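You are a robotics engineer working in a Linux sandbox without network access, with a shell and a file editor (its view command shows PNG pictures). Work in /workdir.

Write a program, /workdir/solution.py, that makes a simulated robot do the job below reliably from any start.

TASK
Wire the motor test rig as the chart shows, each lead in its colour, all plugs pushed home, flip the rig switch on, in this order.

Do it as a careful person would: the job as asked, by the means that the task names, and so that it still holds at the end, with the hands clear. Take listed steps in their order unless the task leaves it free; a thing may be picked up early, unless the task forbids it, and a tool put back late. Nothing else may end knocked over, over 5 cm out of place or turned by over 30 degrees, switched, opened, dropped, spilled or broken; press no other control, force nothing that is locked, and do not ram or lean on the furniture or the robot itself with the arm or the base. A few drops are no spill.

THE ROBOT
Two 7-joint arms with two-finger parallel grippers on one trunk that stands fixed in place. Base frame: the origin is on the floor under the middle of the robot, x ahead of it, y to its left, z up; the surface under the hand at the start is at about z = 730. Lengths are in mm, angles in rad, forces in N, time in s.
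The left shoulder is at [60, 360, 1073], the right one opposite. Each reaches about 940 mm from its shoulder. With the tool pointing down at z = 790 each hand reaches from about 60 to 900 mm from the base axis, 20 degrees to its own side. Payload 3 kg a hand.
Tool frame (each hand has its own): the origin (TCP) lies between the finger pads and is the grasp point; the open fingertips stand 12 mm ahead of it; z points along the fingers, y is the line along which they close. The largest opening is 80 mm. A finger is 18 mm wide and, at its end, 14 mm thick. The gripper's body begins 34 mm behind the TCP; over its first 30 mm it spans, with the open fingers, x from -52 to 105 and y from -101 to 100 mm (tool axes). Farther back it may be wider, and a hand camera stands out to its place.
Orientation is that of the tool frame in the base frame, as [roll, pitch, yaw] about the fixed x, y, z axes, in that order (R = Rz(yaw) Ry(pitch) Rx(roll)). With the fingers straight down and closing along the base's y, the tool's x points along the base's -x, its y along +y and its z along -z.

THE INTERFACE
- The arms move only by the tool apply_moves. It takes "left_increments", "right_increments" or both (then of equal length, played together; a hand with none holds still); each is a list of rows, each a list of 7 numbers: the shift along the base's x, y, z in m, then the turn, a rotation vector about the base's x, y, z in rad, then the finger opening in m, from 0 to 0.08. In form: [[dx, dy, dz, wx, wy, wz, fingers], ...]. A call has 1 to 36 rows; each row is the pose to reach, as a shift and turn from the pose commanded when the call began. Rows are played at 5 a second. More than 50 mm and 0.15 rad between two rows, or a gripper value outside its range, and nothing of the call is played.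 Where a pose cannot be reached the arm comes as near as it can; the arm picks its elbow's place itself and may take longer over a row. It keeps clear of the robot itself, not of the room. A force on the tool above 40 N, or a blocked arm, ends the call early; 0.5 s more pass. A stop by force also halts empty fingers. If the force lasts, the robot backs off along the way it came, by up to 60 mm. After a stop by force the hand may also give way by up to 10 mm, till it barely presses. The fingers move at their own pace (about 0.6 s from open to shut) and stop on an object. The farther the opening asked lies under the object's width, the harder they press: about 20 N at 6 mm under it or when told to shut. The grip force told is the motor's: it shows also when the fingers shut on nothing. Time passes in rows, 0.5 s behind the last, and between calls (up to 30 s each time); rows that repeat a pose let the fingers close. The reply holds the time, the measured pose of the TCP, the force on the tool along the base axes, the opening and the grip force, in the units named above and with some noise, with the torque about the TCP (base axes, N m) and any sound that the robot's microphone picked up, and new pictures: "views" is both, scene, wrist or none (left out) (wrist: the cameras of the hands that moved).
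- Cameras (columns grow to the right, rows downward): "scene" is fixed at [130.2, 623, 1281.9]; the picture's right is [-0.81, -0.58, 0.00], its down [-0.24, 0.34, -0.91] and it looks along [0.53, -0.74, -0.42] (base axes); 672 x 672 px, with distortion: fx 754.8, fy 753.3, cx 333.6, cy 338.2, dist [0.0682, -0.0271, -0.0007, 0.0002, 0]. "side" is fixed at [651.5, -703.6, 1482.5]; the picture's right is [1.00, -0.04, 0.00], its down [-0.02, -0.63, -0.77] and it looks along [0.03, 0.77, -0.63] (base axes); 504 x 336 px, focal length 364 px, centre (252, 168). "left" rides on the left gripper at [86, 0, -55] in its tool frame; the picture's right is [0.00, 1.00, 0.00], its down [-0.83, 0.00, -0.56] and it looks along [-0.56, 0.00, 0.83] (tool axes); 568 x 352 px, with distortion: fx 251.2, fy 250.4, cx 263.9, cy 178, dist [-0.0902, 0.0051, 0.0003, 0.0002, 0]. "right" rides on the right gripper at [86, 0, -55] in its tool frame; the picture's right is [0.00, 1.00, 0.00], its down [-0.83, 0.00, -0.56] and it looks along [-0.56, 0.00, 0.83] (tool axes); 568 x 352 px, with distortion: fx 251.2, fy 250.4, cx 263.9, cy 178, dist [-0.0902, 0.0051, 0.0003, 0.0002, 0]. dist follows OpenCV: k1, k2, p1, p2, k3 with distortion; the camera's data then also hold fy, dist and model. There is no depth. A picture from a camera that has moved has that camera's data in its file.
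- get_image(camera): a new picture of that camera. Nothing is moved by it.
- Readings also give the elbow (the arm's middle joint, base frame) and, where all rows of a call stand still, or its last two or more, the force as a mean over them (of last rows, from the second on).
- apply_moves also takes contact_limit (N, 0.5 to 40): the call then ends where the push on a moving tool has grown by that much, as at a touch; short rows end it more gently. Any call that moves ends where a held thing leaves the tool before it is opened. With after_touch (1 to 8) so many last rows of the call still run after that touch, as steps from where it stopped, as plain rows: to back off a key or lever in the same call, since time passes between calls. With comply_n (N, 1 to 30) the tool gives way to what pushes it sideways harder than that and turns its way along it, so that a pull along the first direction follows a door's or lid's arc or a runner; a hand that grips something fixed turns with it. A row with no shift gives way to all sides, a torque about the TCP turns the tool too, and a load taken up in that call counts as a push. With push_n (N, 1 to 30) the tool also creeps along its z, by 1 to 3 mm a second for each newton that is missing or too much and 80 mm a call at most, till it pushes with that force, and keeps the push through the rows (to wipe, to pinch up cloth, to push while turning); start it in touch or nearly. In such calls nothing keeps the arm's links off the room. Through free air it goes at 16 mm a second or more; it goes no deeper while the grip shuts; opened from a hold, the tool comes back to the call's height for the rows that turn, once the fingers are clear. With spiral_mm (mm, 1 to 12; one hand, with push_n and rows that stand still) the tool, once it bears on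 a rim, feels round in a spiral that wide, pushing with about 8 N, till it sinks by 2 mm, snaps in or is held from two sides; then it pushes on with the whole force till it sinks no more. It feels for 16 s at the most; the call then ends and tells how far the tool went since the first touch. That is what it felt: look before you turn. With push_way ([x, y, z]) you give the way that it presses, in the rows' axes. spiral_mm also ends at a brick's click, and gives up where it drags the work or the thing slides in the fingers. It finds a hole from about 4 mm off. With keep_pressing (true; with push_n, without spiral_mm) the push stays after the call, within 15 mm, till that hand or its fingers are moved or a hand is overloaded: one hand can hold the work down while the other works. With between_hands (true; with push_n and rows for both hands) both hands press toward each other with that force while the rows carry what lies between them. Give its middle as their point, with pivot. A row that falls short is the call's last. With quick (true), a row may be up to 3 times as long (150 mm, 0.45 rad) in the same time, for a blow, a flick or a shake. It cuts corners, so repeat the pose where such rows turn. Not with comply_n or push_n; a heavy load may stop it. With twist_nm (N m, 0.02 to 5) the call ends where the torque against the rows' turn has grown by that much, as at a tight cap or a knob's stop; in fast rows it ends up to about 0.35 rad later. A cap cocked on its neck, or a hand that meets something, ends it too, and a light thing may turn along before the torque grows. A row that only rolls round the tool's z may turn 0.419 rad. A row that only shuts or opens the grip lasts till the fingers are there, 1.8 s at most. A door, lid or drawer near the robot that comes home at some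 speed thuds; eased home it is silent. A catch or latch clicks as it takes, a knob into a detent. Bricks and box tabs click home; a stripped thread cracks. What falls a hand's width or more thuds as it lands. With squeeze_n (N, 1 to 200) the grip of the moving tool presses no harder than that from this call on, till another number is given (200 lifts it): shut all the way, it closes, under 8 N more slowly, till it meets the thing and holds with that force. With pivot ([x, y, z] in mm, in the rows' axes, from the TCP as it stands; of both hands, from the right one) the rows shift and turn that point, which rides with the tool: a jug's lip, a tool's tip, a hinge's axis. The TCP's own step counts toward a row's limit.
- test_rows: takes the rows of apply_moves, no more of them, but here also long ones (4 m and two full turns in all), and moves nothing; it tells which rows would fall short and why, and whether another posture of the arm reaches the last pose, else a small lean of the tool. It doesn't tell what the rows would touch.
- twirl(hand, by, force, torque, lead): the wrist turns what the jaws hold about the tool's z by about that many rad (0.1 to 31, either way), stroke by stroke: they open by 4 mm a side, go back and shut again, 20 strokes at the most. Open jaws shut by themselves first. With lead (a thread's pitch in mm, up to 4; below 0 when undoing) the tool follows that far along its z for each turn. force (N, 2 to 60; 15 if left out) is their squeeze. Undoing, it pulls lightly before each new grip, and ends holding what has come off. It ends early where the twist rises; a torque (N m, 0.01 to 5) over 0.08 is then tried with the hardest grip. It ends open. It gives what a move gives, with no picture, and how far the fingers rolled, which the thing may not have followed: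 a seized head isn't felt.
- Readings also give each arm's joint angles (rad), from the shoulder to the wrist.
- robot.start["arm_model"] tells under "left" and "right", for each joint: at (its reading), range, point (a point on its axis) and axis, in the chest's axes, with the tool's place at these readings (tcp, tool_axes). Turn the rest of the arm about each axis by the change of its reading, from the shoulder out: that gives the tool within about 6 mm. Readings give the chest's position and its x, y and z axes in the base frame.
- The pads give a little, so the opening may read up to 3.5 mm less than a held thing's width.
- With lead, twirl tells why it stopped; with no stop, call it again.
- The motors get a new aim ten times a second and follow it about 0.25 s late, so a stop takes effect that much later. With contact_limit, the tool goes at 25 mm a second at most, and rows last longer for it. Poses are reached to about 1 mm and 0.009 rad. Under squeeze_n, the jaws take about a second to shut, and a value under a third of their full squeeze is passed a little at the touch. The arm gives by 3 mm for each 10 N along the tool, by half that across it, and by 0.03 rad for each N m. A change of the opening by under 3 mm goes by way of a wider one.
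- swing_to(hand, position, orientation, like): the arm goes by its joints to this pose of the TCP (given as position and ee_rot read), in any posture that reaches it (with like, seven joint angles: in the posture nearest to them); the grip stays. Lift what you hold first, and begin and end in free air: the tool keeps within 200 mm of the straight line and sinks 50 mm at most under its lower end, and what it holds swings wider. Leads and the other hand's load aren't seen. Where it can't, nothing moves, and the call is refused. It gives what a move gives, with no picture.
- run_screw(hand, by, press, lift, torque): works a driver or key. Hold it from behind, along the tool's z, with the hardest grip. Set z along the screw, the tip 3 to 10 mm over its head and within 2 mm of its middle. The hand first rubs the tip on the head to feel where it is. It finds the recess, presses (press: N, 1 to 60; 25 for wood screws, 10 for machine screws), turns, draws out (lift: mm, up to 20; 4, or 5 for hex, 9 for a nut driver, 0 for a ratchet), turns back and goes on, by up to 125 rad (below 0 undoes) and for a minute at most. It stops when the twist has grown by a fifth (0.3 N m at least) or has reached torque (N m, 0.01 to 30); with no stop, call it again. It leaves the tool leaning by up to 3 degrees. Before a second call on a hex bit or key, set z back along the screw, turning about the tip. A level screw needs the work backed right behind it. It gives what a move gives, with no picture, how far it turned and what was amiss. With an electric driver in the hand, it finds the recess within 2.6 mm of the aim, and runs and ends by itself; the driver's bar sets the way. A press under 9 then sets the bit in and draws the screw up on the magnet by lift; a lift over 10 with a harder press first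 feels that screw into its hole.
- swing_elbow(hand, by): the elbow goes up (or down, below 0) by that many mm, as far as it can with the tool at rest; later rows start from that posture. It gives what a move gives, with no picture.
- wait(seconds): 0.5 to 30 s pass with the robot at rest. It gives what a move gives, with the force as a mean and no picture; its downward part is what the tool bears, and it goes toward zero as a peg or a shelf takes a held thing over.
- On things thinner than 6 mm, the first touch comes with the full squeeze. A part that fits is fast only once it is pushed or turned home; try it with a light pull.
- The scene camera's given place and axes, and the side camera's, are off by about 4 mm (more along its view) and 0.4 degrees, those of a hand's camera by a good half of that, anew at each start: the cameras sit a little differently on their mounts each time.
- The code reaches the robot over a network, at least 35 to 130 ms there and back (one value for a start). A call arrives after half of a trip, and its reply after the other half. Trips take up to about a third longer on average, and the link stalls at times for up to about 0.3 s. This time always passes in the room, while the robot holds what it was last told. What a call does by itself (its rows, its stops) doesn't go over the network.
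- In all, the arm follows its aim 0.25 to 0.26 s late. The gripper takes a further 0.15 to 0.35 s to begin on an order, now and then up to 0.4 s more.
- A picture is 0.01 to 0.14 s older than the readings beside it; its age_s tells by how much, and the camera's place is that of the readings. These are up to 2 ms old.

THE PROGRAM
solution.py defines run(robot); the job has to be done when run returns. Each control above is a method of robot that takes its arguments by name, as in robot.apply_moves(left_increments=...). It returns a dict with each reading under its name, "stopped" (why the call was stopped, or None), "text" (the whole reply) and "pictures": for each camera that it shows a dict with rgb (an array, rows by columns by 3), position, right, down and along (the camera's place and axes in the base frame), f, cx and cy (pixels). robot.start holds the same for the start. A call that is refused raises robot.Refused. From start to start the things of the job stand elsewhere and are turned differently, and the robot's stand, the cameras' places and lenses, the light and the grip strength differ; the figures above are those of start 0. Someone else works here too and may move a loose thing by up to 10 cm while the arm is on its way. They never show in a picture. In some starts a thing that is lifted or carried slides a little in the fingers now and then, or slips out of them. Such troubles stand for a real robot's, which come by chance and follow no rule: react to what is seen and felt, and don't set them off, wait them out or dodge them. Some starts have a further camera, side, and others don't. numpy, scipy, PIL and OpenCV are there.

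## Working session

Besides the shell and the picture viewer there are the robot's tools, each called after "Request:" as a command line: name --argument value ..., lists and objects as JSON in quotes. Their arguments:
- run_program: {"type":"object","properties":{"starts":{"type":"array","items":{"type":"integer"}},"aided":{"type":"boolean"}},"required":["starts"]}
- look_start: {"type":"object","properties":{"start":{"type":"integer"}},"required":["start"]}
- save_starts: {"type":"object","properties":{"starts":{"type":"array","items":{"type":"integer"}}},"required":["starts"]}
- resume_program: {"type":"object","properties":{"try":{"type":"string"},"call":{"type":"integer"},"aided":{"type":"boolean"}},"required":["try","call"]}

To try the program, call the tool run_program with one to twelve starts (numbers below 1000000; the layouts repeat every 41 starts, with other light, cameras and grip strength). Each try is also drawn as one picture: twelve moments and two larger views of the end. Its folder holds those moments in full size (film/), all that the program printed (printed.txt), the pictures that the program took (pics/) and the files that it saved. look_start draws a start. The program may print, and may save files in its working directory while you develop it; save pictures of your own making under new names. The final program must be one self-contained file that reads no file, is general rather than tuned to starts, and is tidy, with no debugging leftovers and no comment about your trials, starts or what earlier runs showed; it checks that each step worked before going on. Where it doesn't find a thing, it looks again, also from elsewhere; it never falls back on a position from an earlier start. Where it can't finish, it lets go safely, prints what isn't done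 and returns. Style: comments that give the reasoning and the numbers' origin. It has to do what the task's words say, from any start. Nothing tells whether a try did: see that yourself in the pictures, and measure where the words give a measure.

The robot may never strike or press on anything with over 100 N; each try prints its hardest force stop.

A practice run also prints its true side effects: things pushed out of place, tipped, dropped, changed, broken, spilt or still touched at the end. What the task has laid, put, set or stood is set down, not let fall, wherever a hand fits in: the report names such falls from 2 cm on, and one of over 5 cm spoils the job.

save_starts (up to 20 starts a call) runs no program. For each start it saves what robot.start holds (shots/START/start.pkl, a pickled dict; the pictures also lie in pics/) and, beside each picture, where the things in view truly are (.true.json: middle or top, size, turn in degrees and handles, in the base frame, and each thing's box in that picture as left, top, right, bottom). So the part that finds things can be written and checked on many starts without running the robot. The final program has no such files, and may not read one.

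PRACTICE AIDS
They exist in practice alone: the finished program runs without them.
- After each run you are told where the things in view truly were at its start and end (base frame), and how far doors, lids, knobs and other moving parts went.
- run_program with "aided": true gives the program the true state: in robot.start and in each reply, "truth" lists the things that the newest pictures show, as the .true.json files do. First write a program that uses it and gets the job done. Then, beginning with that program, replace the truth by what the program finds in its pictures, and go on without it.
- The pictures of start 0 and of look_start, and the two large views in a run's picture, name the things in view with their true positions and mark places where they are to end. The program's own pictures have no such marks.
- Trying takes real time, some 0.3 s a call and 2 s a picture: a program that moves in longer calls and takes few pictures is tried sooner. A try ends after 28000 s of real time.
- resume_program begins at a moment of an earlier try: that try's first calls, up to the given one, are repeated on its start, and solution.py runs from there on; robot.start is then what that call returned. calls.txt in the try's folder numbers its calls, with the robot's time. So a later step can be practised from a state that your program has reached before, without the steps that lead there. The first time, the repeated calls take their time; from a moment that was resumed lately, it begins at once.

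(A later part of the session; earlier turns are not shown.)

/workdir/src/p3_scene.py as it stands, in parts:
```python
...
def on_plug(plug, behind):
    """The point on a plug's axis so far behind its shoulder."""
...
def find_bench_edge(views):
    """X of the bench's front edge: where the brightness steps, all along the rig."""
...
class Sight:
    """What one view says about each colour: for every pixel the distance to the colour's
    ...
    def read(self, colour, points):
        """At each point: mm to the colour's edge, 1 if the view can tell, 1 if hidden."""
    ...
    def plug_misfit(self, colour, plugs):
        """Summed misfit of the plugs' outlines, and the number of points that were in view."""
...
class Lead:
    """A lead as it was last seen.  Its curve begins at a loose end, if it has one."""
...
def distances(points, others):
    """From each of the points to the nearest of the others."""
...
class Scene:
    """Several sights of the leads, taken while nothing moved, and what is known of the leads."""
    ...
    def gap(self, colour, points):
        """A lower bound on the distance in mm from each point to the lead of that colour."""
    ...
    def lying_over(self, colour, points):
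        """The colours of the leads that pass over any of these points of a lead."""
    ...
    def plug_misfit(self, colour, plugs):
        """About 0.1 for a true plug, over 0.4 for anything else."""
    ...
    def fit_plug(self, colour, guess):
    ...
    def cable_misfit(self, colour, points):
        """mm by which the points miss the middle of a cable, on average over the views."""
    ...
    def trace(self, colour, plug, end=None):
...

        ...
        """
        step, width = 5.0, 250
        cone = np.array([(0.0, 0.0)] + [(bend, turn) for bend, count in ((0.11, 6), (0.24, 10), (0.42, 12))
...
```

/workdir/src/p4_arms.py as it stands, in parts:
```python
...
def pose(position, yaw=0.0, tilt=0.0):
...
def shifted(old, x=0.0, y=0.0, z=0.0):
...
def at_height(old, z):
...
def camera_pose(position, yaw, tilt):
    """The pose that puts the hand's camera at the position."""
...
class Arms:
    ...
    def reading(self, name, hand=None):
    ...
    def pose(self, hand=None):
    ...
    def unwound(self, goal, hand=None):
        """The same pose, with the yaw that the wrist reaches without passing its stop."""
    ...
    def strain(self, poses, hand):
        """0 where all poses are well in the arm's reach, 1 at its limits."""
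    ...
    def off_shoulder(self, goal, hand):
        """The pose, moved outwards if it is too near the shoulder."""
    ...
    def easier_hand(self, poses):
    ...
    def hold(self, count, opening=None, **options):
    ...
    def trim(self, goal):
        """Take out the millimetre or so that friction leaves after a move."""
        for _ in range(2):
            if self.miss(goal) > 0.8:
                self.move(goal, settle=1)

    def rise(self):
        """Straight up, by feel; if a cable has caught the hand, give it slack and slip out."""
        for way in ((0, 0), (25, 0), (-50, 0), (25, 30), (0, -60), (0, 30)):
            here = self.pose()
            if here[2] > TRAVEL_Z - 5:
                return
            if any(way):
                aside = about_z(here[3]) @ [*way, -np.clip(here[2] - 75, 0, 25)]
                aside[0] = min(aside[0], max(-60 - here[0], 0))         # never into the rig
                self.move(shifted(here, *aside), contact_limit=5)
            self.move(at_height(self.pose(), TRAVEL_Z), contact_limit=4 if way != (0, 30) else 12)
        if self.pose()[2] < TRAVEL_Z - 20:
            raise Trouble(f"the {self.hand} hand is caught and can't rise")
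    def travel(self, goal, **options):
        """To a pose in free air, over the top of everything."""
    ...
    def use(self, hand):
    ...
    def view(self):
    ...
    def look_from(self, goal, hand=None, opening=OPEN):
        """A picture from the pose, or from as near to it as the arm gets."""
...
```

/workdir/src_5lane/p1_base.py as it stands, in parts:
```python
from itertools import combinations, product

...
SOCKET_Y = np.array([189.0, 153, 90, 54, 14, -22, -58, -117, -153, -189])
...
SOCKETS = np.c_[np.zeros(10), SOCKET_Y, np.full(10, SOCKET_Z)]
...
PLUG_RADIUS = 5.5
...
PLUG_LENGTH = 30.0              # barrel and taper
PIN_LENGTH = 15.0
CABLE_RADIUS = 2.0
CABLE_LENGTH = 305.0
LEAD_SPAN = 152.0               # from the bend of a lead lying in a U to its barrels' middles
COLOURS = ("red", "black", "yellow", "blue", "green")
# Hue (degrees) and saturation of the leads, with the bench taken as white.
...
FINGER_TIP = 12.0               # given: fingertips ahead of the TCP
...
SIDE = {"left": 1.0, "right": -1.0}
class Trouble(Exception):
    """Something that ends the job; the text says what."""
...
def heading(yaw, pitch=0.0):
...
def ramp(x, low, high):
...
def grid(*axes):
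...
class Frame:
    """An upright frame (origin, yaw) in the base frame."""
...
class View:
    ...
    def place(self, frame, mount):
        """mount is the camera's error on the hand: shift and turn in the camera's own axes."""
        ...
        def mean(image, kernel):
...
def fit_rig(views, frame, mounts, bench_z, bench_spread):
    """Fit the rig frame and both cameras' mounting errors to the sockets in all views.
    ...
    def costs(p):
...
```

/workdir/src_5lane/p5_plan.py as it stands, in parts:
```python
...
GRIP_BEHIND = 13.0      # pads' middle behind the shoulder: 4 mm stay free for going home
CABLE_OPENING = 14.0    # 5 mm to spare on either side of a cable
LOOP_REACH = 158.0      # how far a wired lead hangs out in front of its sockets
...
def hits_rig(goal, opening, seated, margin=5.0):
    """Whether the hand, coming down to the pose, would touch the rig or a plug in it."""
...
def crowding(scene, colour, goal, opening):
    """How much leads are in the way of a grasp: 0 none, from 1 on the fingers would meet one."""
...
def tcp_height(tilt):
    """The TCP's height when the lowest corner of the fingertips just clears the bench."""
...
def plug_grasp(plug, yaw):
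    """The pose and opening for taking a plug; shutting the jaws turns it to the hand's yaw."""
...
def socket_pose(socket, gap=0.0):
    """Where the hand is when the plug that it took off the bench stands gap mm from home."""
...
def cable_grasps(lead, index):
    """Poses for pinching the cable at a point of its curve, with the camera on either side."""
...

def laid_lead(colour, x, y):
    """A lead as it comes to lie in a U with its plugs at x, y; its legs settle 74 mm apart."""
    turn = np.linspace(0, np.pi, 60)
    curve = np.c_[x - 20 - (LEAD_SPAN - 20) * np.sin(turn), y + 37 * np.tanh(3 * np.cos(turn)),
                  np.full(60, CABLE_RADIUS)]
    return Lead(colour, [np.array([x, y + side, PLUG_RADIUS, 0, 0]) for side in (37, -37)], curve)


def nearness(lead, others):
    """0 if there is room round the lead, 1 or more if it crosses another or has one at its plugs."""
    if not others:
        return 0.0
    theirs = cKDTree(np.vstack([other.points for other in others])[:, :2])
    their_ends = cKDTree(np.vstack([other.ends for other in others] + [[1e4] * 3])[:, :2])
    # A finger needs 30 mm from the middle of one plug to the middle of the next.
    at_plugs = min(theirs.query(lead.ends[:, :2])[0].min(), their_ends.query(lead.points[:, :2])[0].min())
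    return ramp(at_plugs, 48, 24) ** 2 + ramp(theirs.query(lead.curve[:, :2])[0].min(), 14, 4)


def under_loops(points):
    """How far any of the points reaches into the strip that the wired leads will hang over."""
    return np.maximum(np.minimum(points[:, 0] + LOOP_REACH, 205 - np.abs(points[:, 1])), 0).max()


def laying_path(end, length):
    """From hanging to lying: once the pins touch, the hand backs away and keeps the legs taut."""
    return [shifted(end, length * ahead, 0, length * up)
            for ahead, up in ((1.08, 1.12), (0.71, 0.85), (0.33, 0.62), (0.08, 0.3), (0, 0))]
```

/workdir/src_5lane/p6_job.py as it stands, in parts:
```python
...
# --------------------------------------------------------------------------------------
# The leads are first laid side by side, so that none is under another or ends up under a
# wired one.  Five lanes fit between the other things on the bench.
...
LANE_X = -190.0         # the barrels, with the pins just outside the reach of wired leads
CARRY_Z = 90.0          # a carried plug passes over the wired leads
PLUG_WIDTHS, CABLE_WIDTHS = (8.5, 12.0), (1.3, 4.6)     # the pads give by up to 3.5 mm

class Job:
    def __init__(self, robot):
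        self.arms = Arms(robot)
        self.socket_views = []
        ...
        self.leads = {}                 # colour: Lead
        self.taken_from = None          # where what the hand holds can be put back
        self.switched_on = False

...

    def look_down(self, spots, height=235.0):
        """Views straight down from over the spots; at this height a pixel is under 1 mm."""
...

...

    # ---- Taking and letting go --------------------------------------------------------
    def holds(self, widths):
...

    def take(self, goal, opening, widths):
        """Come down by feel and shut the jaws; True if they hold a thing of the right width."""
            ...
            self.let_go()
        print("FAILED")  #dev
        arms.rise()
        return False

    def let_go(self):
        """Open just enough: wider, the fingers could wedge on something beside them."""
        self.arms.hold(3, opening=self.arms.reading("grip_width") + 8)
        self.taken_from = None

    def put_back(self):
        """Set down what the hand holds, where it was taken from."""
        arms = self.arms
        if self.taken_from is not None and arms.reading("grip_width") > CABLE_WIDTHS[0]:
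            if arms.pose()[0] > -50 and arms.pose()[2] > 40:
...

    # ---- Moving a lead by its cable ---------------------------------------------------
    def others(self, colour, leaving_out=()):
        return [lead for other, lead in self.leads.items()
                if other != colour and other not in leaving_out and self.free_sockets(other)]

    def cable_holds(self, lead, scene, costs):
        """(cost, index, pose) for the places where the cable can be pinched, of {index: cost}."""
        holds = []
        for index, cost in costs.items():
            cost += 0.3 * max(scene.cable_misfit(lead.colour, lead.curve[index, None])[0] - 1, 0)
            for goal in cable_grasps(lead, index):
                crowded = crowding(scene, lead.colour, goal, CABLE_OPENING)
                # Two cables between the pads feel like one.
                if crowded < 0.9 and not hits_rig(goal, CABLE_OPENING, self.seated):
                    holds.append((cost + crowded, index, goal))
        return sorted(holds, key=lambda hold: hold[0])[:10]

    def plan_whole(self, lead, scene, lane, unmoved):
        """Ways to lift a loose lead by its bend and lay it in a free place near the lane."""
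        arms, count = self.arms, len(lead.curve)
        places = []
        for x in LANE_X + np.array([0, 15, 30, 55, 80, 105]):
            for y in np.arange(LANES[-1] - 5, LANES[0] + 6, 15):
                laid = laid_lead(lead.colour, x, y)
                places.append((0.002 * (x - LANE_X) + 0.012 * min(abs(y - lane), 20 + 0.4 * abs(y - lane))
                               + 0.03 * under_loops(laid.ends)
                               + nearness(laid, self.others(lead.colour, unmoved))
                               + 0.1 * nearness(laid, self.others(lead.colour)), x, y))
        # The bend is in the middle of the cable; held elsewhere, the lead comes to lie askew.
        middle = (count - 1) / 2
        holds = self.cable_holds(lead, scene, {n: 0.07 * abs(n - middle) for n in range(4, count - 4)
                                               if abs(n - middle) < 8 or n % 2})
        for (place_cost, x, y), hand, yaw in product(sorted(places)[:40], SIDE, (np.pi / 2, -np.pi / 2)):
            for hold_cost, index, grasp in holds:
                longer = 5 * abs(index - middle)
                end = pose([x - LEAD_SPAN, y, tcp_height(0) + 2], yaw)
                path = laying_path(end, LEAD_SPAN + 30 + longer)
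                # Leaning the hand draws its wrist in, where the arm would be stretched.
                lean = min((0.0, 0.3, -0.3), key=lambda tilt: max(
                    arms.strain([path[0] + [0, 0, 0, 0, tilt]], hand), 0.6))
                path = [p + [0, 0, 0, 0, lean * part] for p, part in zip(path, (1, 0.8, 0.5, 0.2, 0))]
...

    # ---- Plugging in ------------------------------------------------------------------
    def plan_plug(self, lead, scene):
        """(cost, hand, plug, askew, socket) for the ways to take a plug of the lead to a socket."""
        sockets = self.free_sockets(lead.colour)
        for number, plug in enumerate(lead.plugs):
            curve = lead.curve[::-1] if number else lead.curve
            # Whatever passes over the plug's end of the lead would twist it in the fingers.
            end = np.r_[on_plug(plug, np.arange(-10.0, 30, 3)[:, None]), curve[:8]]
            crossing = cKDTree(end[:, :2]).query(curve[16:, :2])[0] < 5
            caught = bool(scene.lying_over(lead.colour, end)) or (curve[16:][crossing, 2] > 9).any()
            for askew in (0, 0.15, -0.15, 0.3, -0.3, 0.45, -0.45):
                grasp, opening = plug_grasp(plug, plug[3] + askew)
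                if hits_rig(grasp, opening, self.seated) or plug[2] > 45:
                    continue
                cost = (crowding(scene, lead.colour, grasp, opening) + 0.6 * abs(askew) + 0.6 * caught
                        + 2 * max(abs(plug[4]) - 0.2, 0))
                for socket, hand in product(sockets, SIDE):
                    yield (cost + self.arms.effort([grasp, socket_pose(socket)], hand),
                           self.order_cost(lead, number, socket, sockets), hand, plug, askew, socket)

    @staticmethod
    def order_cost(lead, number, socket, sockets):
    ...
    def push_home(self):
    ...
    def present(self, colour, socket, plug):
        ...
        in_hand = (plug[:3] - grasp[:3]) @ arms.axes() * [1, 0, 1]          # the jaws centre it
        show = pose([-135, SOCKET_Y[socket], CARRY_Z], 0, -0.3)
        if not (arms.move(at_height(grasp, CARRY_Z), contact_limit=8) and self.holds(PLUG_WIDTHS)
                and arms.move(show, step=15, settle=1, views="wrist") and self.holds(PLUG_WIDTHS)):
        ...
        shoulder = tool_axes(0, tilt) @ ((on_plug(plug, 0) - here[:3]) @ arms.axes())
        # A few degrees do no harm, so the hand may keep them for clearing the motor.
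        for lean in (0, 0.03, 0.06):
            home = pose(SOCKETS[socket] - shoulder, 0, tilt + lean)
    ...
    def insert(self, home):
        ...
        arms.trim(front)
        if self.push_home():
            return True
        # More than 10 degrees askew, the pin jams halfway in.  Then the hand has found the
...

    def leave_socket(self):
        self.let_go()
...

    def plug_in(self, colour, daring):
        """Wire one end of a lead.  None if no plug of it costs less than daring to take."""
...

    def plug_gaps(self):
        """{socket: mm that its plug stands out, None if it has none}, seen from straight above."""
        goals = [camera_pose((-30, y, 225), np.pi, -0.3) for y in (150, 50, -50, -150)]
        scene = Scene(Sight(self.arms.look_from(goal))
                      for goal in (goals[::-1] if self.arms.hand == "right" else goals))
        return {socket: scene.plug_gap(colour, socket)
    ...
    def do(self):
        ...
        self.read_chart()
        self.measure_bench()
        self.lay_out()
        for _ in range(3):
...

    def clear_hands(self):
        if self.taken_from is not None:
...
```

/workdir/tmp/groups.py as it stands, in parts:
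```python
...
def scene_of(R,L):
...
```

```bash
cd /workdir && python - <<'EOF'
p='src/p5_plan.py'; s=open(p).read()
old=s[s.index('def laid_lead('):]
new='''def laid_lead(colour, x, y):
    """A lead as it comes to lie in a U with its bend at x, y; its legs settle 74 mm apart."""
    turn = np.linspace(0, np.pi, 61)
    curve = np.c_[x + (LEAD_SPAN - 20) * (1 - np.sin(turn)), y + 37 * np.tanh(3 * np.cos(turn)),
                  np.full(61, CABLE_RADIUS)]
    plugs = [np.array([x + LEAD_SPAN, y + side, PLUG_RADIUS, 0, 0]) for side in (37, -37)]
    return Lead(colour, plugs, curve)


def nearness(lead, others):
    """0 with room round the lead; 1 or more if it crosses another, or one is at its plugs."""
    if not others:
        return 0.0
    theirs = np.vstack([other.points for other in others])[:, :2]
    # A finger needs 30 mm from the middle of one plug to the middle of the next.
    at_plugs = distances(lead.ends[:, :2], theirs).min(initial=99)
    return (ramp(at_plugs, 48, 22) ** 2
            + ramp(distances(lead.points[:, :2], theirs).min(initial=99), 14, 4))


def lifting_path(grasp, lead, covered, bench_edge, top):
    """From lying to hanging; never beyond the bench, in case the lead slips from the fingers."""
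    x, y, z = grasp[:3]
    if covered:
        # Drawn out backwards and low, the plugs slide under the wired leads, taper first.
        spots = [(min(x, bench_edge + 20), y, max(z, 35)), (bench_edge + 25, y, 120),
                 (bench_edge + 90, y, top)]
    else:
        # Peeled off towards its plugs, it leaves what lies on it where it was.
        half_x, half_y, _ = (grasp[:3] + (lead.curve[0] + lead.curve[-1]) / 2) / 2
        spots = [(np.clip(half_x, bench_edge + 90, -90), np.clip(half_y, -270, 290), top)]
    return [pose(spot, *grasp[3:]) for spot in spots]


def laying_path(end, length):
    """From hanging to lying: once the pins touch, the hand backs away and keeps the legs taut.

    A leg that is longer than the room in front of the rig comes to lie in a curve.
    """
    room = min(length, (-35 - end[0]) / 1.08)
    return [shifted(end, room * ahead, 0, length * up)
            for ahead, up in ((1.08, 1.12), (0.71, 0.85), (0.33, 0.62), (0.08, 0.3), (0, 0))]
'''
s=s.replace(old,new)
open(p,'w').write(s)

p='src/p6_job.py'; s=open(p).read()
def sub(a,b,new):
    global s
    i=s.index(a); j=s.index(b,i); s=s[:i]+new+s[j:]

sub('# The leads are first laid','CARRY_Z =','''# Wired leads hang down onto the bench in front of the sockets, over whatever lies there.  So
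# each lead in turn is first laid in a lane beside the rig's end, where both its plugs stay in
# the open, and is wired from there.
LANE_Y = 250.0          # the inner plug is a finger's thickness outside the outermost socket
''')
s=s.replace('''

class Job:''','''MOST_TRIES = 12         # with one lead; three do if nothing goes wrong

# A way to move a lead: the hand, where it pinches the cable, its ways up and down, the outcome.
Move = namedtuple("Move", "cost hand index grasp lift path laid")


class Job:''')
s=s.replace('''        self.taken_from = None          # where''','''        self.tries = dict.fromkeys(COLOURS, 0)
        self.mishaps = dict.fromkeys(COLOURS, 0)        # since the lead was last laid
        self.missed = []                # grasps that came to nothing
        self.taken_from = None          # where''')

sub('    def look_down(','    # ---- Taking and letting go','''    def look_down(self, spots):
        """Views from over the spots, at a height from which a pixel is under 1 mm."""
        goals = [camera_pose((x, y, 235), 0, -0.35) for x, y in spots]
        if self.arms.hand == "right":
            goals.reverse()
        return [self.arms.look_from(goal) for goal in goals]

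    def look_over_bench(self, shift=0.0):
        """A zigzag of views, so that every point is seen from three places not in line."""
        return self.look_down([((-100, -255)[n % 2] + shift, y + shift / 2)
                               for n, y in enumerate(np.linspace(300, -275, 10))])

    def scene(self, views):
        return Scene(map(Sight, views), self.leads)

    def free_sockets(self, colour):
        return [socket for socket in self.wiring[colour] if socket not in self.seated]

    def note(self, scene, colour):
        """Find the lead in the scene and remember it; None if it isn't there."""
        sockets = [socket for socket in self.wiring[colour] if socket in self.seated]
        lead = scene.lead(colour, self.bench_edge, sockets)
        self.leads.pop(colour, None)
        if lead:
            self.leads[colour] = lead
        print("  note", colour, lead and (np.round(lead.doubt, 2).tolist(), [p[:4].round(1).tolist() for p in lead.plugs], lead.curve[len(lead.curve) // 2].round().tolist()))  #dev
        return lead

    def survey(self, views=None):
        """Find all leads; if one is missing, look again from other places."""
        scene = self.scene(views or self.look_over_bench())
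        if not all([self.note(scene, colour) for colour in COLOURS]):
            shift = 40.0 if sum(self.tries.values()) % 2 else -35.0
            scene = self.scene(self.look_over_bench(shift)
                               + self.look_down([(-30, 330), (-70, 250), (-190, 330)]))
            for colour in COLOURS:
                self.note(scene, colour)
        return scene

    def find(self, colour):
        """A fresh look at the loose ends of a lead: (lead, scene)."""
        last = self.leads.get(colour)
        if last:
            x, y, _ = last.ends.mean(0) if last.plugs else last.curve[0]
            x, y = np.clip(x, -190, -50), np.clip(y, -290, 290)
            scene = self.scene(self.look_down([(x - 85, y + 70), (x - 5, y), (x - 85, y - 70)]))
            lead = self.note(scene, colour)
            if lead and len(lead.plugs) == len(self.free_sockets(colour)):
                return lead, scene
        scene = self.survey()
        return self.leads.get(colour), scene

    def measure_bench(self):
        """Find the bench's edge and feel its height where it is bare.  Returns the views."""
        arms = self.arms
        views = self.look_over_bench()
        self.bench_edge = find_bench_edge(views)
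        scene = self.scene(views)
        spots = grid(np.arange(self.bench_edge + 30, -100, 10), np.arange(-200, 200, 10), [2.0])
        spots = spots.reshape(-1, 3)
        room = np.min([scene.gap(colour, spots) for colour in COLOURS], axis=0)
        for _ in range(3):
            spot = spots[room.argmax()]
            room[np.linalg.norm(spots - spot, axis=1) < 40] = 0
            goal = pose(spot + [0, 0, FINGER_TIP + 3])
            arms.use(arms.easier_hand([goal]))
            if (arms.travel(at_height(goal, CARRY_Z), opening=0)
                    and arms.move(goal, contact_limit=5)
                    and not arms.move(shifted(goal, z=-12), step=1, contact_limit=3)):
                z = arms.reading("position")[2] - FINGER_TIP
                print("bench", z, arms.frame.origin, self.bench_edge)  #dev
                # Fingers that stopped on a cable would be 4 mm too high.
                if z < arms.frame.origin[2] + 3:
                    arms.frame, arms.mounts, _ = fit_rig(self.socket_views, arms.frame,
                                                         arms.mounts, z, 0.1)
                    return [view.place(arms.frame, arms.mounts[view.hand]) for view in views]
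        raise Trouble("the bench can't be felt")

''')
s=s.replace('''        print("FAILED")  #dev
        arms.rise()
        return False
''','''        print("FAILED")  #dev
        self.missed.append(goal)
        arms.rise()
        return False

    def grasp_cost(self, scene, colour, goal, opening):
        """0 for a grasp with room all round, 1 or more for one that is likely to fail."""
        if hits_rig(goal, opening, self.seated):
            return np.inf
        tried = sum(np.linalg.norm(goal[:2] - old[:2]) < 8 and abs(np.sin(goal[3] - old[3])) < 0.12
                    for old in self.missed)
        return crowding(scene, colour, goal, opening) + 0.3 * tried
''')

sub('    # ---- Moving a lead by its cable','    # ---- Plugging in','''    # ---- Moving a lead by its cable ---------------------------------------------------
    def others(self, colour, free):
        """The other leads that have one of these numbers of loose ends."""
        return [lead for other, lead in self.leads.items()
                if other != colour and len(self.free_sockets(other)) in free]

    def side(self, colour):
        return 1.0 if SOCKET_Y[list(self.wiring[colour])].mean() > 0 else -1.0

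    def covers(self, colour, lead):
        """1 if the colour's lead, once wired, will hang where the other one is to be pinched."""
        x, y, _ = lead.curve[len(lead.curve) // 2]
        low, high = sorted(SOCKET_Y[list(self.wiring[colour])])
        return ramp(x, -LOOP_REACH - 35, -LOOP_REACH - 10) * (low - 20 < y < high + 20)

    def hindrance(self, lead):
        """How much a lead is in the way of those that wait: in their lane, or under their loop."""
        lane_x = self.bench_edge + 20
        return max([self.covers(other.colour, lead) + nearness(
            laid_lead(other.colour, lane_x, LANE_Y * self.side(other.colour)), [lead])
            for other in self.others(lead.colour, [2])], default=0.0)

    def lies_ready(self, lead):
        """Whether a loose lead lies in its lane, with room round the plug that goes in last."""
        if len(lead.plugs) < 2 or self.mishaps[lead.colour] > 1:
            return False
        side, leeway = self.side(lead.colour), 1 + 0.1 * self.tries[lead.colour]
        outer = max(lead.plugs, key=lambda plug: side * plug[1])
        return (all(abs(plug[3]) < leeway and self.bench_edge + 70 < plug[0] < -30
                    for plug in lead.plugs)
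                and LANE_Y - 20 < side * outer[1] < LANE_Y + 75
                and nearness(lead, self.others(lead.colour, [1, 2])) < 0.7 * leeway)

    def cable_holds(self, lead, scene, costs):
        """(cost, index, pose) for the places where the cable can be pinched, of {index: cost}."""
        holds = []
        for index, cost in costs.items():
            misfit = scene.cable_misfit(lead.colour, lead.curve[index - 1:index + 2]).mean()
            for goal in cable_grasps(lead, index) if misfit < 2.5 else ():
                crowded = self.grasp_cost(scene, lead.colour, goal, CABLE_OPENING)
                # Two cables between the pads feel like one.
                if crowded < 0.9:
                    holds.append((cost + crowded + 0.3 * max(misfit - 1, 0), index, goal))
        return sorted(holds, key=lambda hold: hold[0])[:12]

    def places(self, lead, aside):
        """(cost, lead as laid) for places in the lead's lane or, with aside, in nobody's way."""
        colour = lead.colour
        lane = LANE_Y * self.side(colour)
        places = []
        # Farther forward, for a rig so near that the bench's edge is under the shoulder.
        for ahead, y in product((0, 20, 40, 55), np.arange(-255, 256, 15) if aside
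                                else lane * np.array([0.9, 0.95, 1.0, 1.04])):
            laid = laid_lead(colour, self.bench_edge + 20 + ahead, y)
            cost = 0.003 * ahead + nearness(laid, self.others(colour, [0, 1, 2]))
            places.append((cost + (self.hindrance(laid) if aside else 0.006 * abs(y - lane)), laid))
        return sorted(places, key=lambda place: place[0])[:16]

    def plan_whole(self, lead, holds, places):
        """Ways to lift a loose lead by its bend and lay it in one of the places."""
        arms = self.arms
        covered = nearness(lead, self.others(lead.colour, [0, 1])) > 0.8
        for (hold_cost, index, grasp), (place_cost, laid), hand, yaw in product(
                holds, places, SIDE, (np.pi / 2, -np.pi / 2)):
            end = pose([*laid.curve[30, :2], tcp_height(0) + 2], yaw)
            path = laying_path(end, LEAD_SPAN + 30 + abs(CABLE_STEP * index - CABLE_LENGTH / 2))
            # Leaning the hand draws its wrist in, where the arm would be stretched.
            lean = min((0.0, 0.3, -0.3), key=lambda tilt: max(
                arms.strain([path[0] + [0, 0, 0, 0, tilt]], hand), 0.6))
            path = [p + [0, 0, 0, 0, lean * part] for p, part in zip(path, (1, 0.8, 0.5, 0.2, 0))]
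            top = path[0][2] + 45               # the pins pass over the plugs in the sockets
            lift = [arms.off_shoulder(p, hand)
                    for p in lifting_path(grasp, lead, covered, self.bench_edge, top)]
            turn = abs(arms.unwound(grasp, hand)[3] - arms.unwound(end, hand)[3])
            effort = arms.effort([grasp, lift[-1], path[0], end], hand)
            yield Move(place_cost + hold_cost + 0.04 * turn + effort, hand, index, grasp, lift,
                       [at_height(path[0], top)] + path, laid)

    def plan_half(self, lead, scene):
        """Ways to bring the loose end of a half-wired lead into the open, pointing sideways."""
        arms = self.arms
        socket = next(s for s in self.wiring[lead.colour] if s in self.seated)
        holds = self.cable_holds(lead, scene, {n: 0.04 * abs(n - 6) for n in range(3, 26)})
        for side, aside, x in product((1, -1), range(110, 280, 40), (-135, -175, -205)):
            plug = np.array([x, SOCKET_Y[socket] + side * aside, PLUG_RADIUS, side * np.pi / 2, 0])
            tail = PLUG_LENGTH + np.arange(0.0, 60, CABLE_STEP)
            laid = Lead(lead.colour, [plug], on_plug(plug, tail[:, None]))
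            place_cost = (nearness(laid, self.others(lead.colour, [0, 1, 2]))
                          + 3 * ramp(abs(plug[1]), 270, 300))
            for (hold_cost, index, grasp), hand in product(holds, SIDE):
                spot = on_plug(plug, PLUG_LENGTH + CABLE_STEP * index)
                if np.linalg.norm(spot - lead.curve[-1]) > CABLE_LENGTH - CABLE_STEP * index - 25:
                    continue
                backwards = heading(grasp[3]) @ (lead.curve[index - 2] - lead.curve[index + 2]) < 0
                end = pose([*spot[:2], tcp_height(0) + 3], plug[3] + np.pi * backwards)
                turn = abs(arms.unwound(grasp, hand)[3] - arms.unwound(end, hand)[3])
                high = CARRY_Z + 2 * index
                path = [shifted(end, 0, side * 2 * index, high - end[2]), shifted(end, z=50), end]
                yield Move(place_cost + hold_cost + 0.15 * turn + arms.effort([grasp, end], hand),
                           hand, index, grasp, [at_height(grasp, high)], path, laid)

    def move_lead(self, lead, move):
        """Pinch a lead's cable and lay it as planned; True if it got there."""
        arms = self.arms
        self.tries[lead.colour] += 1
        print(arms.reply["t"], "move", lead.colour, move.hand, round(move.cost, 2), move.index, move.grasp.round(1), len(move.lift), move.path[-1].round(1))  #dev
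        # Someone may have moved it meanwhile.
        closer = arms.look_from(shifted(move.grasp, z=CARRY_Z), move.hand, CABLE_OPENING)
        piece = lead.curve[move.index - 1:move.index + 2]
        if self.scene([closer]).cable_misfit(lead.colour, piece).mean() > 3.5:
            print("  not there")  #dev
            return False
        if not self.take(move.grasp, CABLE_OPENING, CABLE_WIDTHS):
            return False
        # Slowly and by feel: what lies on the lead has to slide off, and wired leads don't give.
        if not (arms.move(*move.lift, contact_limit=8) and self.holds(CABLE_WIDTHS)
                and arms.move(*move.path[:2], step=22, settle=2) and self.holds(CABLE_WIDTHS)):
            print("  LOST", arms.reply["stopped"], arms.reading("grip_width"))  #dev
            self.put_back()
            return False
        # A hard pinch flattens the bend and spreads the legs.
        arms.move(*move.path[1:-1], step=15, squeeze_n=3)
        arms.move(move.path[-1], contact_limit=8)
        self.let_go()
        arms.hold(2, opening=18, squeeze_n=200)
        arms.rise()
        self.leads[lead.colour], self.mishaps[lead.colour] = move.laid, 0
        return True

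''')

sub('    def plan_plug(','    @staticmethod','''    def plan_plug(self, lead, scene):
        """(cost, order's cost, hand, plug, askew, socket) for the ways to wire a plug of a lead."""
        sockets = self.free_sockets(lead.colour)
        for number, plug in enumerate(lead.plugs):
            curve = lead.curve[::-1] if number else lead.curve
            # Whatever passes over the plug's end of the lead would twist it in the fingers.
            end = np.r_[on_plug(plug, np.arange(-10.0, 30, 3)[:, None]), curve[:8]]
            crossing = distances(curve[16:, :2], end[:, :2]) < 5
            caught = bool(scene.lying_over(lead.colour, end)) or (curve[16:][crossing, 2] > 9).any()
            for askew in (0, 0.15, -0.15, 0.3, -0.3, 0.45, -0.45) if plug[2] < 45 else ():
                grasp, opening = plug_grasp(plug, plug[3] + askew)
                cost = (self.grasp_cost(scene, lead.colour, grasp, opening) + 0.6 * abs(askew)
                        + 0.6 * caught + 2 * max(abs(plug[4]) - 0.2, 0))
                for socket, hand in product(sockets, SIDE):
                    yield (cost + self.arms.effort([grasp, socket_pose(socket)], hand),
                           self.order_cost(lead, number, socket, sockets), hand, plug, askew, socket)

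''')
s=s.replace('''        show = pose([-135, SOCKET_Y[socket], CARRY_Z], 0, -0.3)
''','''        # From there the camera has the bench 60 mm ahead behind the plug; it should be bare.
        lying = np.vstack([other.points for other in self.others(colour, [0, 1, 2])] + [SOCKETS])
        y = max(SOCKET_Y[socket] + np.array([0, 10, -10, 20, -20, 35, -35]), key=lambda y: min(
            distances(grid([-100, -85, -70, -55], [y]), lying[:, :2]).min(), 18))
        show = pose([-135, y, CARRY_Z], 0, -0.3)
''')
s=s.replace('''        # A few degrees do no harm, so the hand may keep them for clearing the motor.
        for lean in (0, 0.03, 0.06):''','''        # The push tips the hand back by 0.02; a little more is allowed for clearing the motor.
        for lean in (0.015, 0.04, 0.07):''')
sub('        if self.push_home():\n            return True','    def leave_socket','''        for _ in range(2):
            if self.push_home():
                return True
            # Over 5 degrees askew, the pin jams halfway in.  Then the hand has found the hole
            # too high or too low, and has to swing round the socket's mouth.
            here = arms.pose()
            print("  jam", (here - home).round(2))  #dev
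            short, high = home[0] - here[0], here[2] - home[2]
            pitch = np.clip(high / (GRIP_BEHIND + short), -0.25, 0.25)
            straight = pose([here[0], here[1], home[2] - 7 * pitch ** 2], 0, here[4] + pitch)
            if (short > PIN_LENGTH - 3 or hits_rig(shifted(straight, short), 10, (), margin=0)
                    or not arms.move(straight, step=10, contact_limit=15)):
                return False
        return self.push_home()

''')
sub('    def plug_in(','    def plug_gaps(','''    def plug_in(self, lead, scene):
        """Wire one end of a lead that has just been looked at; True if it snapped in."""
        arms, colour = self.arms, lead.colour
        self.tries[colour] += 1
        self.mishaps[colour] += 1
        # The longer a lead has resisted, the tighter a grasp is worth trying.
        plans = [plan for plan in self.plan_plug(lead, scene)
                 if plan[0] < 0.7 + 0.12 * self.tries[colour]]
        if not plans:
            print("  no plan", colour, sorted(round(p[0], 2) for p in self.plan_plug(lead, scene))[:2])  #dev
            self.mishaps[colour] += 1
            return False
        cost, order, hand, plug, askew, socket = min(plans, key=lambda plan: plan[0] + plan[1])
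        print(arms.reply["t"], "wire", colour, socket, hand, round(cost, 2), round(order, 2), askew)  #dev
        grasp, opening = plug_grasp(plug, plug[3] + askew)
        closer = Sight(arms.look_from(shifted(grasp, z=CARRY_Z), hand, opening))
        seen, _ = Scene(scene.sights + [closer] * 2, self.leads).fit_plug(colour, plug)
        # Someone may have moved it meanwhile.
        if Scene([closer] * 3, self.leads).plug_misfit(colour, seen[None])[0] > 0.5:
            print("  not there", Scene([closer] * 3, {}).plug_misfit(colour, seen[None]))  #dev
            return False
        if not self.take(*plug_grasp(seen, seen[3] + askew), PLUG_WIDTHS):
            return False
        home = self.present(colour, socket, seen)
        if home is None or not self.insert(home):
            print("  NOT IN", home, arms.pose().round(2), arms.reply["stopped"])  #dev
            self.put_back()
            return False
        print("  in", (arms.pose() - home).round(1), home[4].round(2))  #dev
        self.leave_socket()
        self.seated.add(socket)
        self.leads[colour] = Lead(colour, [p for p in lead.plugs if p is not plug], lead.curve)
        self.mishaps[colour] = 0
        return True

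    # ---- What to do next --------------------------------------------------------------
    def options(self, lead, scene):
        """(cost, move, for good) for a loose lead; without a move it is wired as it lies."""
        colour = lead.colour
        waiting = self.others(colour, [2])
        # Lifted from under another loose lead, it would drag that one along.
        over = scene.lying_over(colour, lead.points) & {other.colour for other in waiting}
        cost = 0.15 * self.tries[colour] + 0.7 * len(over)
        covering = 1.3 * sum(self.covers(colour, other) for other in waiting)
        if self.lies_ready(lead):
            return [(cost + covering, None, True)]
        # The bend is in the middle of the cable; held elsewhere, the lead comes to lie askew.
        middle = CABLE_LENGTH / CABLE_STEP / 2
        holds = self.cable_holds(lead, scene, {
            n: min(0.07 * abs(n - middle), 0.3 + 0.03 * abs(n - middle))
            for n in range(4, len(lead.curve) - 4) if abs(n - middle) < 8 or n % 2})
        options = [(cost + 4.0, None, False)]
        for aside in (False, True) if holds and self.hindrance(lead) > 0.3 else (False,):
            move = min(self.plan_whole(lead, holds, self.places(lead, aside)),
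                       key=lambda m: m.cost, default=None)
            if move:
                options.append((cost + move.cost + (0.6 if aside else covering), move, not aside))
        print("   ", colour, over or "", [round(float(o[0]), 2) for o in options[1:]], round(covering, 2))  #dev
        return options

    def begin_lead(self, colours, scene):
        """Bring the easiest of the loose leads to its lane and wire one end of it."""
        options = [(*option, self.leads[colour]) for colour in colours if colour in self.leads
                   for option in self.options(self.leads[colour], scene)]
        for colour in set(colours) - set(self.leads):
            self.tries[colour] += 1 if options else 4
        if not options:
            return
        _, move, for_good, lead = min(options, key=lambda option: option[0])
        if move and not (self.move_lead(lead, move) and for_good):
            return
        lead, scene = self.find(lead.colour)
        if lead and (not move or self.lies_ready(lead)):
            self.plug_in(lead, scene)

    def finish_lead(self, colour):
        """Wire the second end of a lead.  After two mishaps it has to lie differently."""
        lead, scene = self.find(colour)
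        if not lead:
            self.tries[colour] += 4
        elif self.mishaps[colour] < 2:
            self.plug_in(lead, scene)
        else:
            move = min(self.plan_half(lead, scene), key=lambda m: m.cost, default=None)
            if not (move and self.move_lead(lead, move)):
                self.mishaps[colour] = 1

    def wire(self, views=None):
        while True:
            colours = [c for c in COLOURS if self.free_sockets(c) and self.tries[c] < MOST_TRIES]
            begun = [c for c in colours if len(self.free_sockets(c)) == 1]
            if begun:
                self.finish_lead(begun[0])
            elif colours:
                self.begin_lead(colours, self.survey(views))
            else:
                return
            views = None

''')
s=s.replace('''        scene = Scene(Sight(self.arms.look_from(goal))
                      for goal in (goals[::-1] if self.arms.hand == "right" else goals))''','''        scene = self.scene([self.arms.look_from(goal)
                            for goal in (goals[::-1] if self.arms.hand == "right" else goals)])''')
sub('        self.measure_bench()\n','    def clear_hands','''        self.wire(self.measure_bench())
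        for _ in range(3):
            if self.check_plugs():
                self.switch_on()
                return
            self.wire()
        raise Trouble("not all plugs could be pushed home")

''')
open(p,'w').write(s)

p='src/p1_base.py'; s=open(p).read()
s=s.replace('from itertools import','from collections import namedtuple\nfrom itertools import')
s=s.replace('CABLE_LENGTH = 305.0\n','CABLE_LENGTH = 305.0\nCABLE_STEP = 5.0                # between the points of a traced cable\n')
open(p,'w').write(s)
p='src/p3_scene.py'; s=open(p).read()
s=s.replace('step, width = 5.0, 250','step, width = CABLE_STEP, 250')
open(p,'w').write(s)
EOF
sed -i 's/return Scene(Sight(View(r,r\[.hand.\]).place(Frame(\*f),m\[r\[.hand.\]\])) for r in R)/return Scene((Sight(View(r,r["hand"]).place(Frame(*f),m[r["hand"]])) for r in R),{})/' tmp/groups.py
cat > tmp/t_plan.py <<'EOF'
import sys; sys.path.insert(0,'tmp')
from groups import *
W={'red': (0, 2), 'black': (1, 3), 'yellow': (4, 7), 'blue': (5, 9), 'green': (6, 8)}
class R: pass
def mkjob(r,L=None):
    f,m=lastframe(L) if L else (r['frame'],r['mounts'])
    rb=R(); rb.start=r; j=Job(rb); j.arms.frame=Frame(*f); j.arms.mounts=m; j.arms.hand=r['hand']; j.wiring=W; j.bench_edge=-300; return j
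if __name__=='__main__':
    for run in sys.argv[1:]:
        L=load('runs/'+run); Rs=pics(L,'look_over_bench')[:7]; j=mkjob(Rs[-1],L); t=time.time()
        sc=scene_of(Rs,L); sc.leads=j.leads
        print(run)
        for c in COLOURS: j.note(sc,c)
        t1=time.time()
        O=[(*o,c) for c in j.leads for o in j.options(j.leads[c],sc)]
        cost,m,good,c=min(O,key=lambda o:o[0])
        print('  ->',c,round(cost,2),good,m and (m.hand,m.index,m.grasp,m.lift,m.path[1],m.path[-1]),'times %.1f %.1f'%(t1-t,time.time()-t1))
EOF
python tmp/t_plan.py 012_start3 012_start13 012_start38 007_start20 007_start31 007_start33 2>&1 | cut -c1-260
```

```text
012_start3
  note red None
  note black ([0.22, 0.25, 0.94], [[-144.7, 114.5, 5.5, 0.4], [-125.1, 72.7, 5.5, 0.4]], [-280.0, 28.0, 1.0])
  note yellow ([0.13, 0.13, 0.79], [[-134.1, -58.1, 5.5, -0.1], [-136.8, -104.0, 5.5, -0.1]], [-291.0, -70.0, 2.0])
  note blue ([0.08, 0.09, 0.93], [[-158.2, -204.0, 5.5, 0.1], [-161.5, -158.0, 5.5, 0.1]], [-316.0, -191.0, 2.0])
  note green ([0.08, 0.09, 1.07], [[-105.4, -12.4, 5.5, 0.1], [-112.3, 33.3, 5.5, 0.1]], [-267.0, -12.0, 2.0])
    black  [0.53] 0.0
    yellow  [1.53] 0.0
    blue  [1.01, 2.82] 0.0
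    green  [0.72] 0.0
  -> black 0.53 True ('left', 29, array([-282.2,   37.9,   12.7,    4.8,    0. ]), [array([-210. ,   62.1,  271.9,    4.8,    0. ])], array([-75.3, 250. , 226.9,  -1.6,   0. ]), array([-280. ,  250. ,   14.7,   -1.6,    0. ])) times 11.8 6.3
012_start13
  note red ([0.12, 0.65, 0.89], [[-34.1, 238.1, 5.8, 0.2]], [-171.0, 167.0, 2.0])
  note black ([0.18, 0.25, 0.95], [[-84.5, 145.1, 5.5, -1.0], [-54.5, 191.0, 5.5, -0.4]], [-176.0, 278.0, 1.0])
  note yellow ([0.13, 0.14, 0.84], [[-65.4, -122.6, 5.8, -0.6], [-39.6, -84.5, 5.5, -0.6]], [-182.0, -16.0, 2.0])
  note blue ([0.09, 0.1, 0.92], [[-166.4, -146.1, 5.5, -0.2], [-156.4, -101.3, 5.5, -0.2]], [-314.0, -90.0, 2.0])
  note green ([0.11, 0.12, 1.11], [[-128.5, 81.7, 5.2, 0.0], [-127.5, 35.8, 5.2, -0.0]], [-288.0, 56.0, 2.0])
    red {'black'} [3.19, 3.38] 0.0
    black  [3.65, 2.75] 1.13
    yellow  [0.49, 1.43] 0.0
    blue  [1.79] 0.57
    green  [0.61] 0.0
  -> yellow 0.49 True ('right', 31, array([-178.6,  -12.2,   12.7,    0.8,    0. ]), [array([-123.8,  -52.4,  266.3,    0.8,    0. ])], array([ -80.7, -250. ,  221.3,    1.6,    0. ]), array([-280. , -250. ,   14.7,    1.6,    0. ])) times 12.0 8.5
012_start38
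  note red ([0.1, 0.11, 1.03], [[-130.3, 230.2, 5.8, 0.8], [-107.0, 183.4, 6.8, 0.3]], [-251.0, 127.0, 28.0])
  note black ([0.19, 0.22, 0.9], [[-74.8, 134.2, 5.2, -0.2], [-83.9, 89.0, 5.2, -0.2]], [-235.0, 143.0, 7.0])
  note yellow ([0.1, 0.12, 0.77], [[-64.0, -93.3, 5.5, 0.0], [-63.2, -139.3, 5.5, 0.0]], [-214.0, -121.0, 6.0])
  note blue ([0.09, 0.11, 1.04], [[-151.1, -185.9, 5.5, 0.2], [-160.9, -140.9, 5.8, 0.2]], [-308.0, -197.0, 3.0])
  note green ([0.07, 0.08, 1.09], [[-88.7, 5.5, 5.5, 0.3], [-74.9, -38.4, 5.5, 0.3]], [-234.0, -64.0, 2.0])
    red {'black'} [1.69, 3.96] 0.0
    black {'red'} [3.11] 0.0
    yellow  [1.38] 0.0
    blue {'yellow'} [1.85, 4.15] 0.0
    green  [1.01] 0.0
  -> green 1.01 True ('right', 23, array([-216.7,  -34. ,   12.7,    0.3,    0. ]), [array([-157.9,  -28.1,  305.5,    0.3,    0. ])], array([ -35. , -250. ,  260.5,    1.6,    0. ]), array([-225. , -250. ,   14.7,    1.6,    0. ])) times 12.1 8.3
Traceback (most recent call last):
  File "/workdir/tmp/t_plan.py", line 10, in <module>
    L=load('runs/'+run); Rs=pics(L,'look_over_bench')[:7]; j=mkjob(Rs[-1],L); t=time.time()
                                                                   ~~^^^^
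IndexError: list index out of range
```

```bash
cd /workdir && python tmp/groups.py 012_start3:100:red 012_start3:135:red 012_start3:165:red | cut -c1-220; python tmp/lg.py runs/012_start3 look_down 3 0.8 t0,140
```

```text
012_start3 survey 9 116.9 red truth [[48.0, 305.0, 6.0], [28.0, 264.0, 6.0]]
    found [(np.float64(0.1), [45.0, 305.8, 5.8, -0.5])]
    from truth 0.11 [ 44.9 305.6   5.9  -0.5   0. ] views 6.0
    from truth 0.23 [ 24.4 264.6   5.7  -0.5   0. ] views 7.0
012_start3 survey 9 116.9 red truth [[48.0, 305.0, 6.0], [28.0, 264.0, 6.0]]
    found [(np.float64(0.1), [45.0, 305.8, 5.8, -0.5])]
    from truth 0.11 [ 44.9 305.6   5.9  -0.5   0. ] views 6.0
    from truth 0.23 [ 24.4 264.6   5.7  -0.5   0. ] views 7.0
012_start3 find 3 171.2 red truth [[48.0, 305.0, 6.0], [28.0, 264.0, 6.0]]
    found [(np.float64(0.38), [-225.6, 357.9, 7.5, 3.1])]
    from truth 0.19 [ 43.1 304.1   7.7  -0.5  -0. ] views 1.0
    from truth 0.21 [ 21.1 261.9   8.9  -0.5   0. ] views 1.0
```

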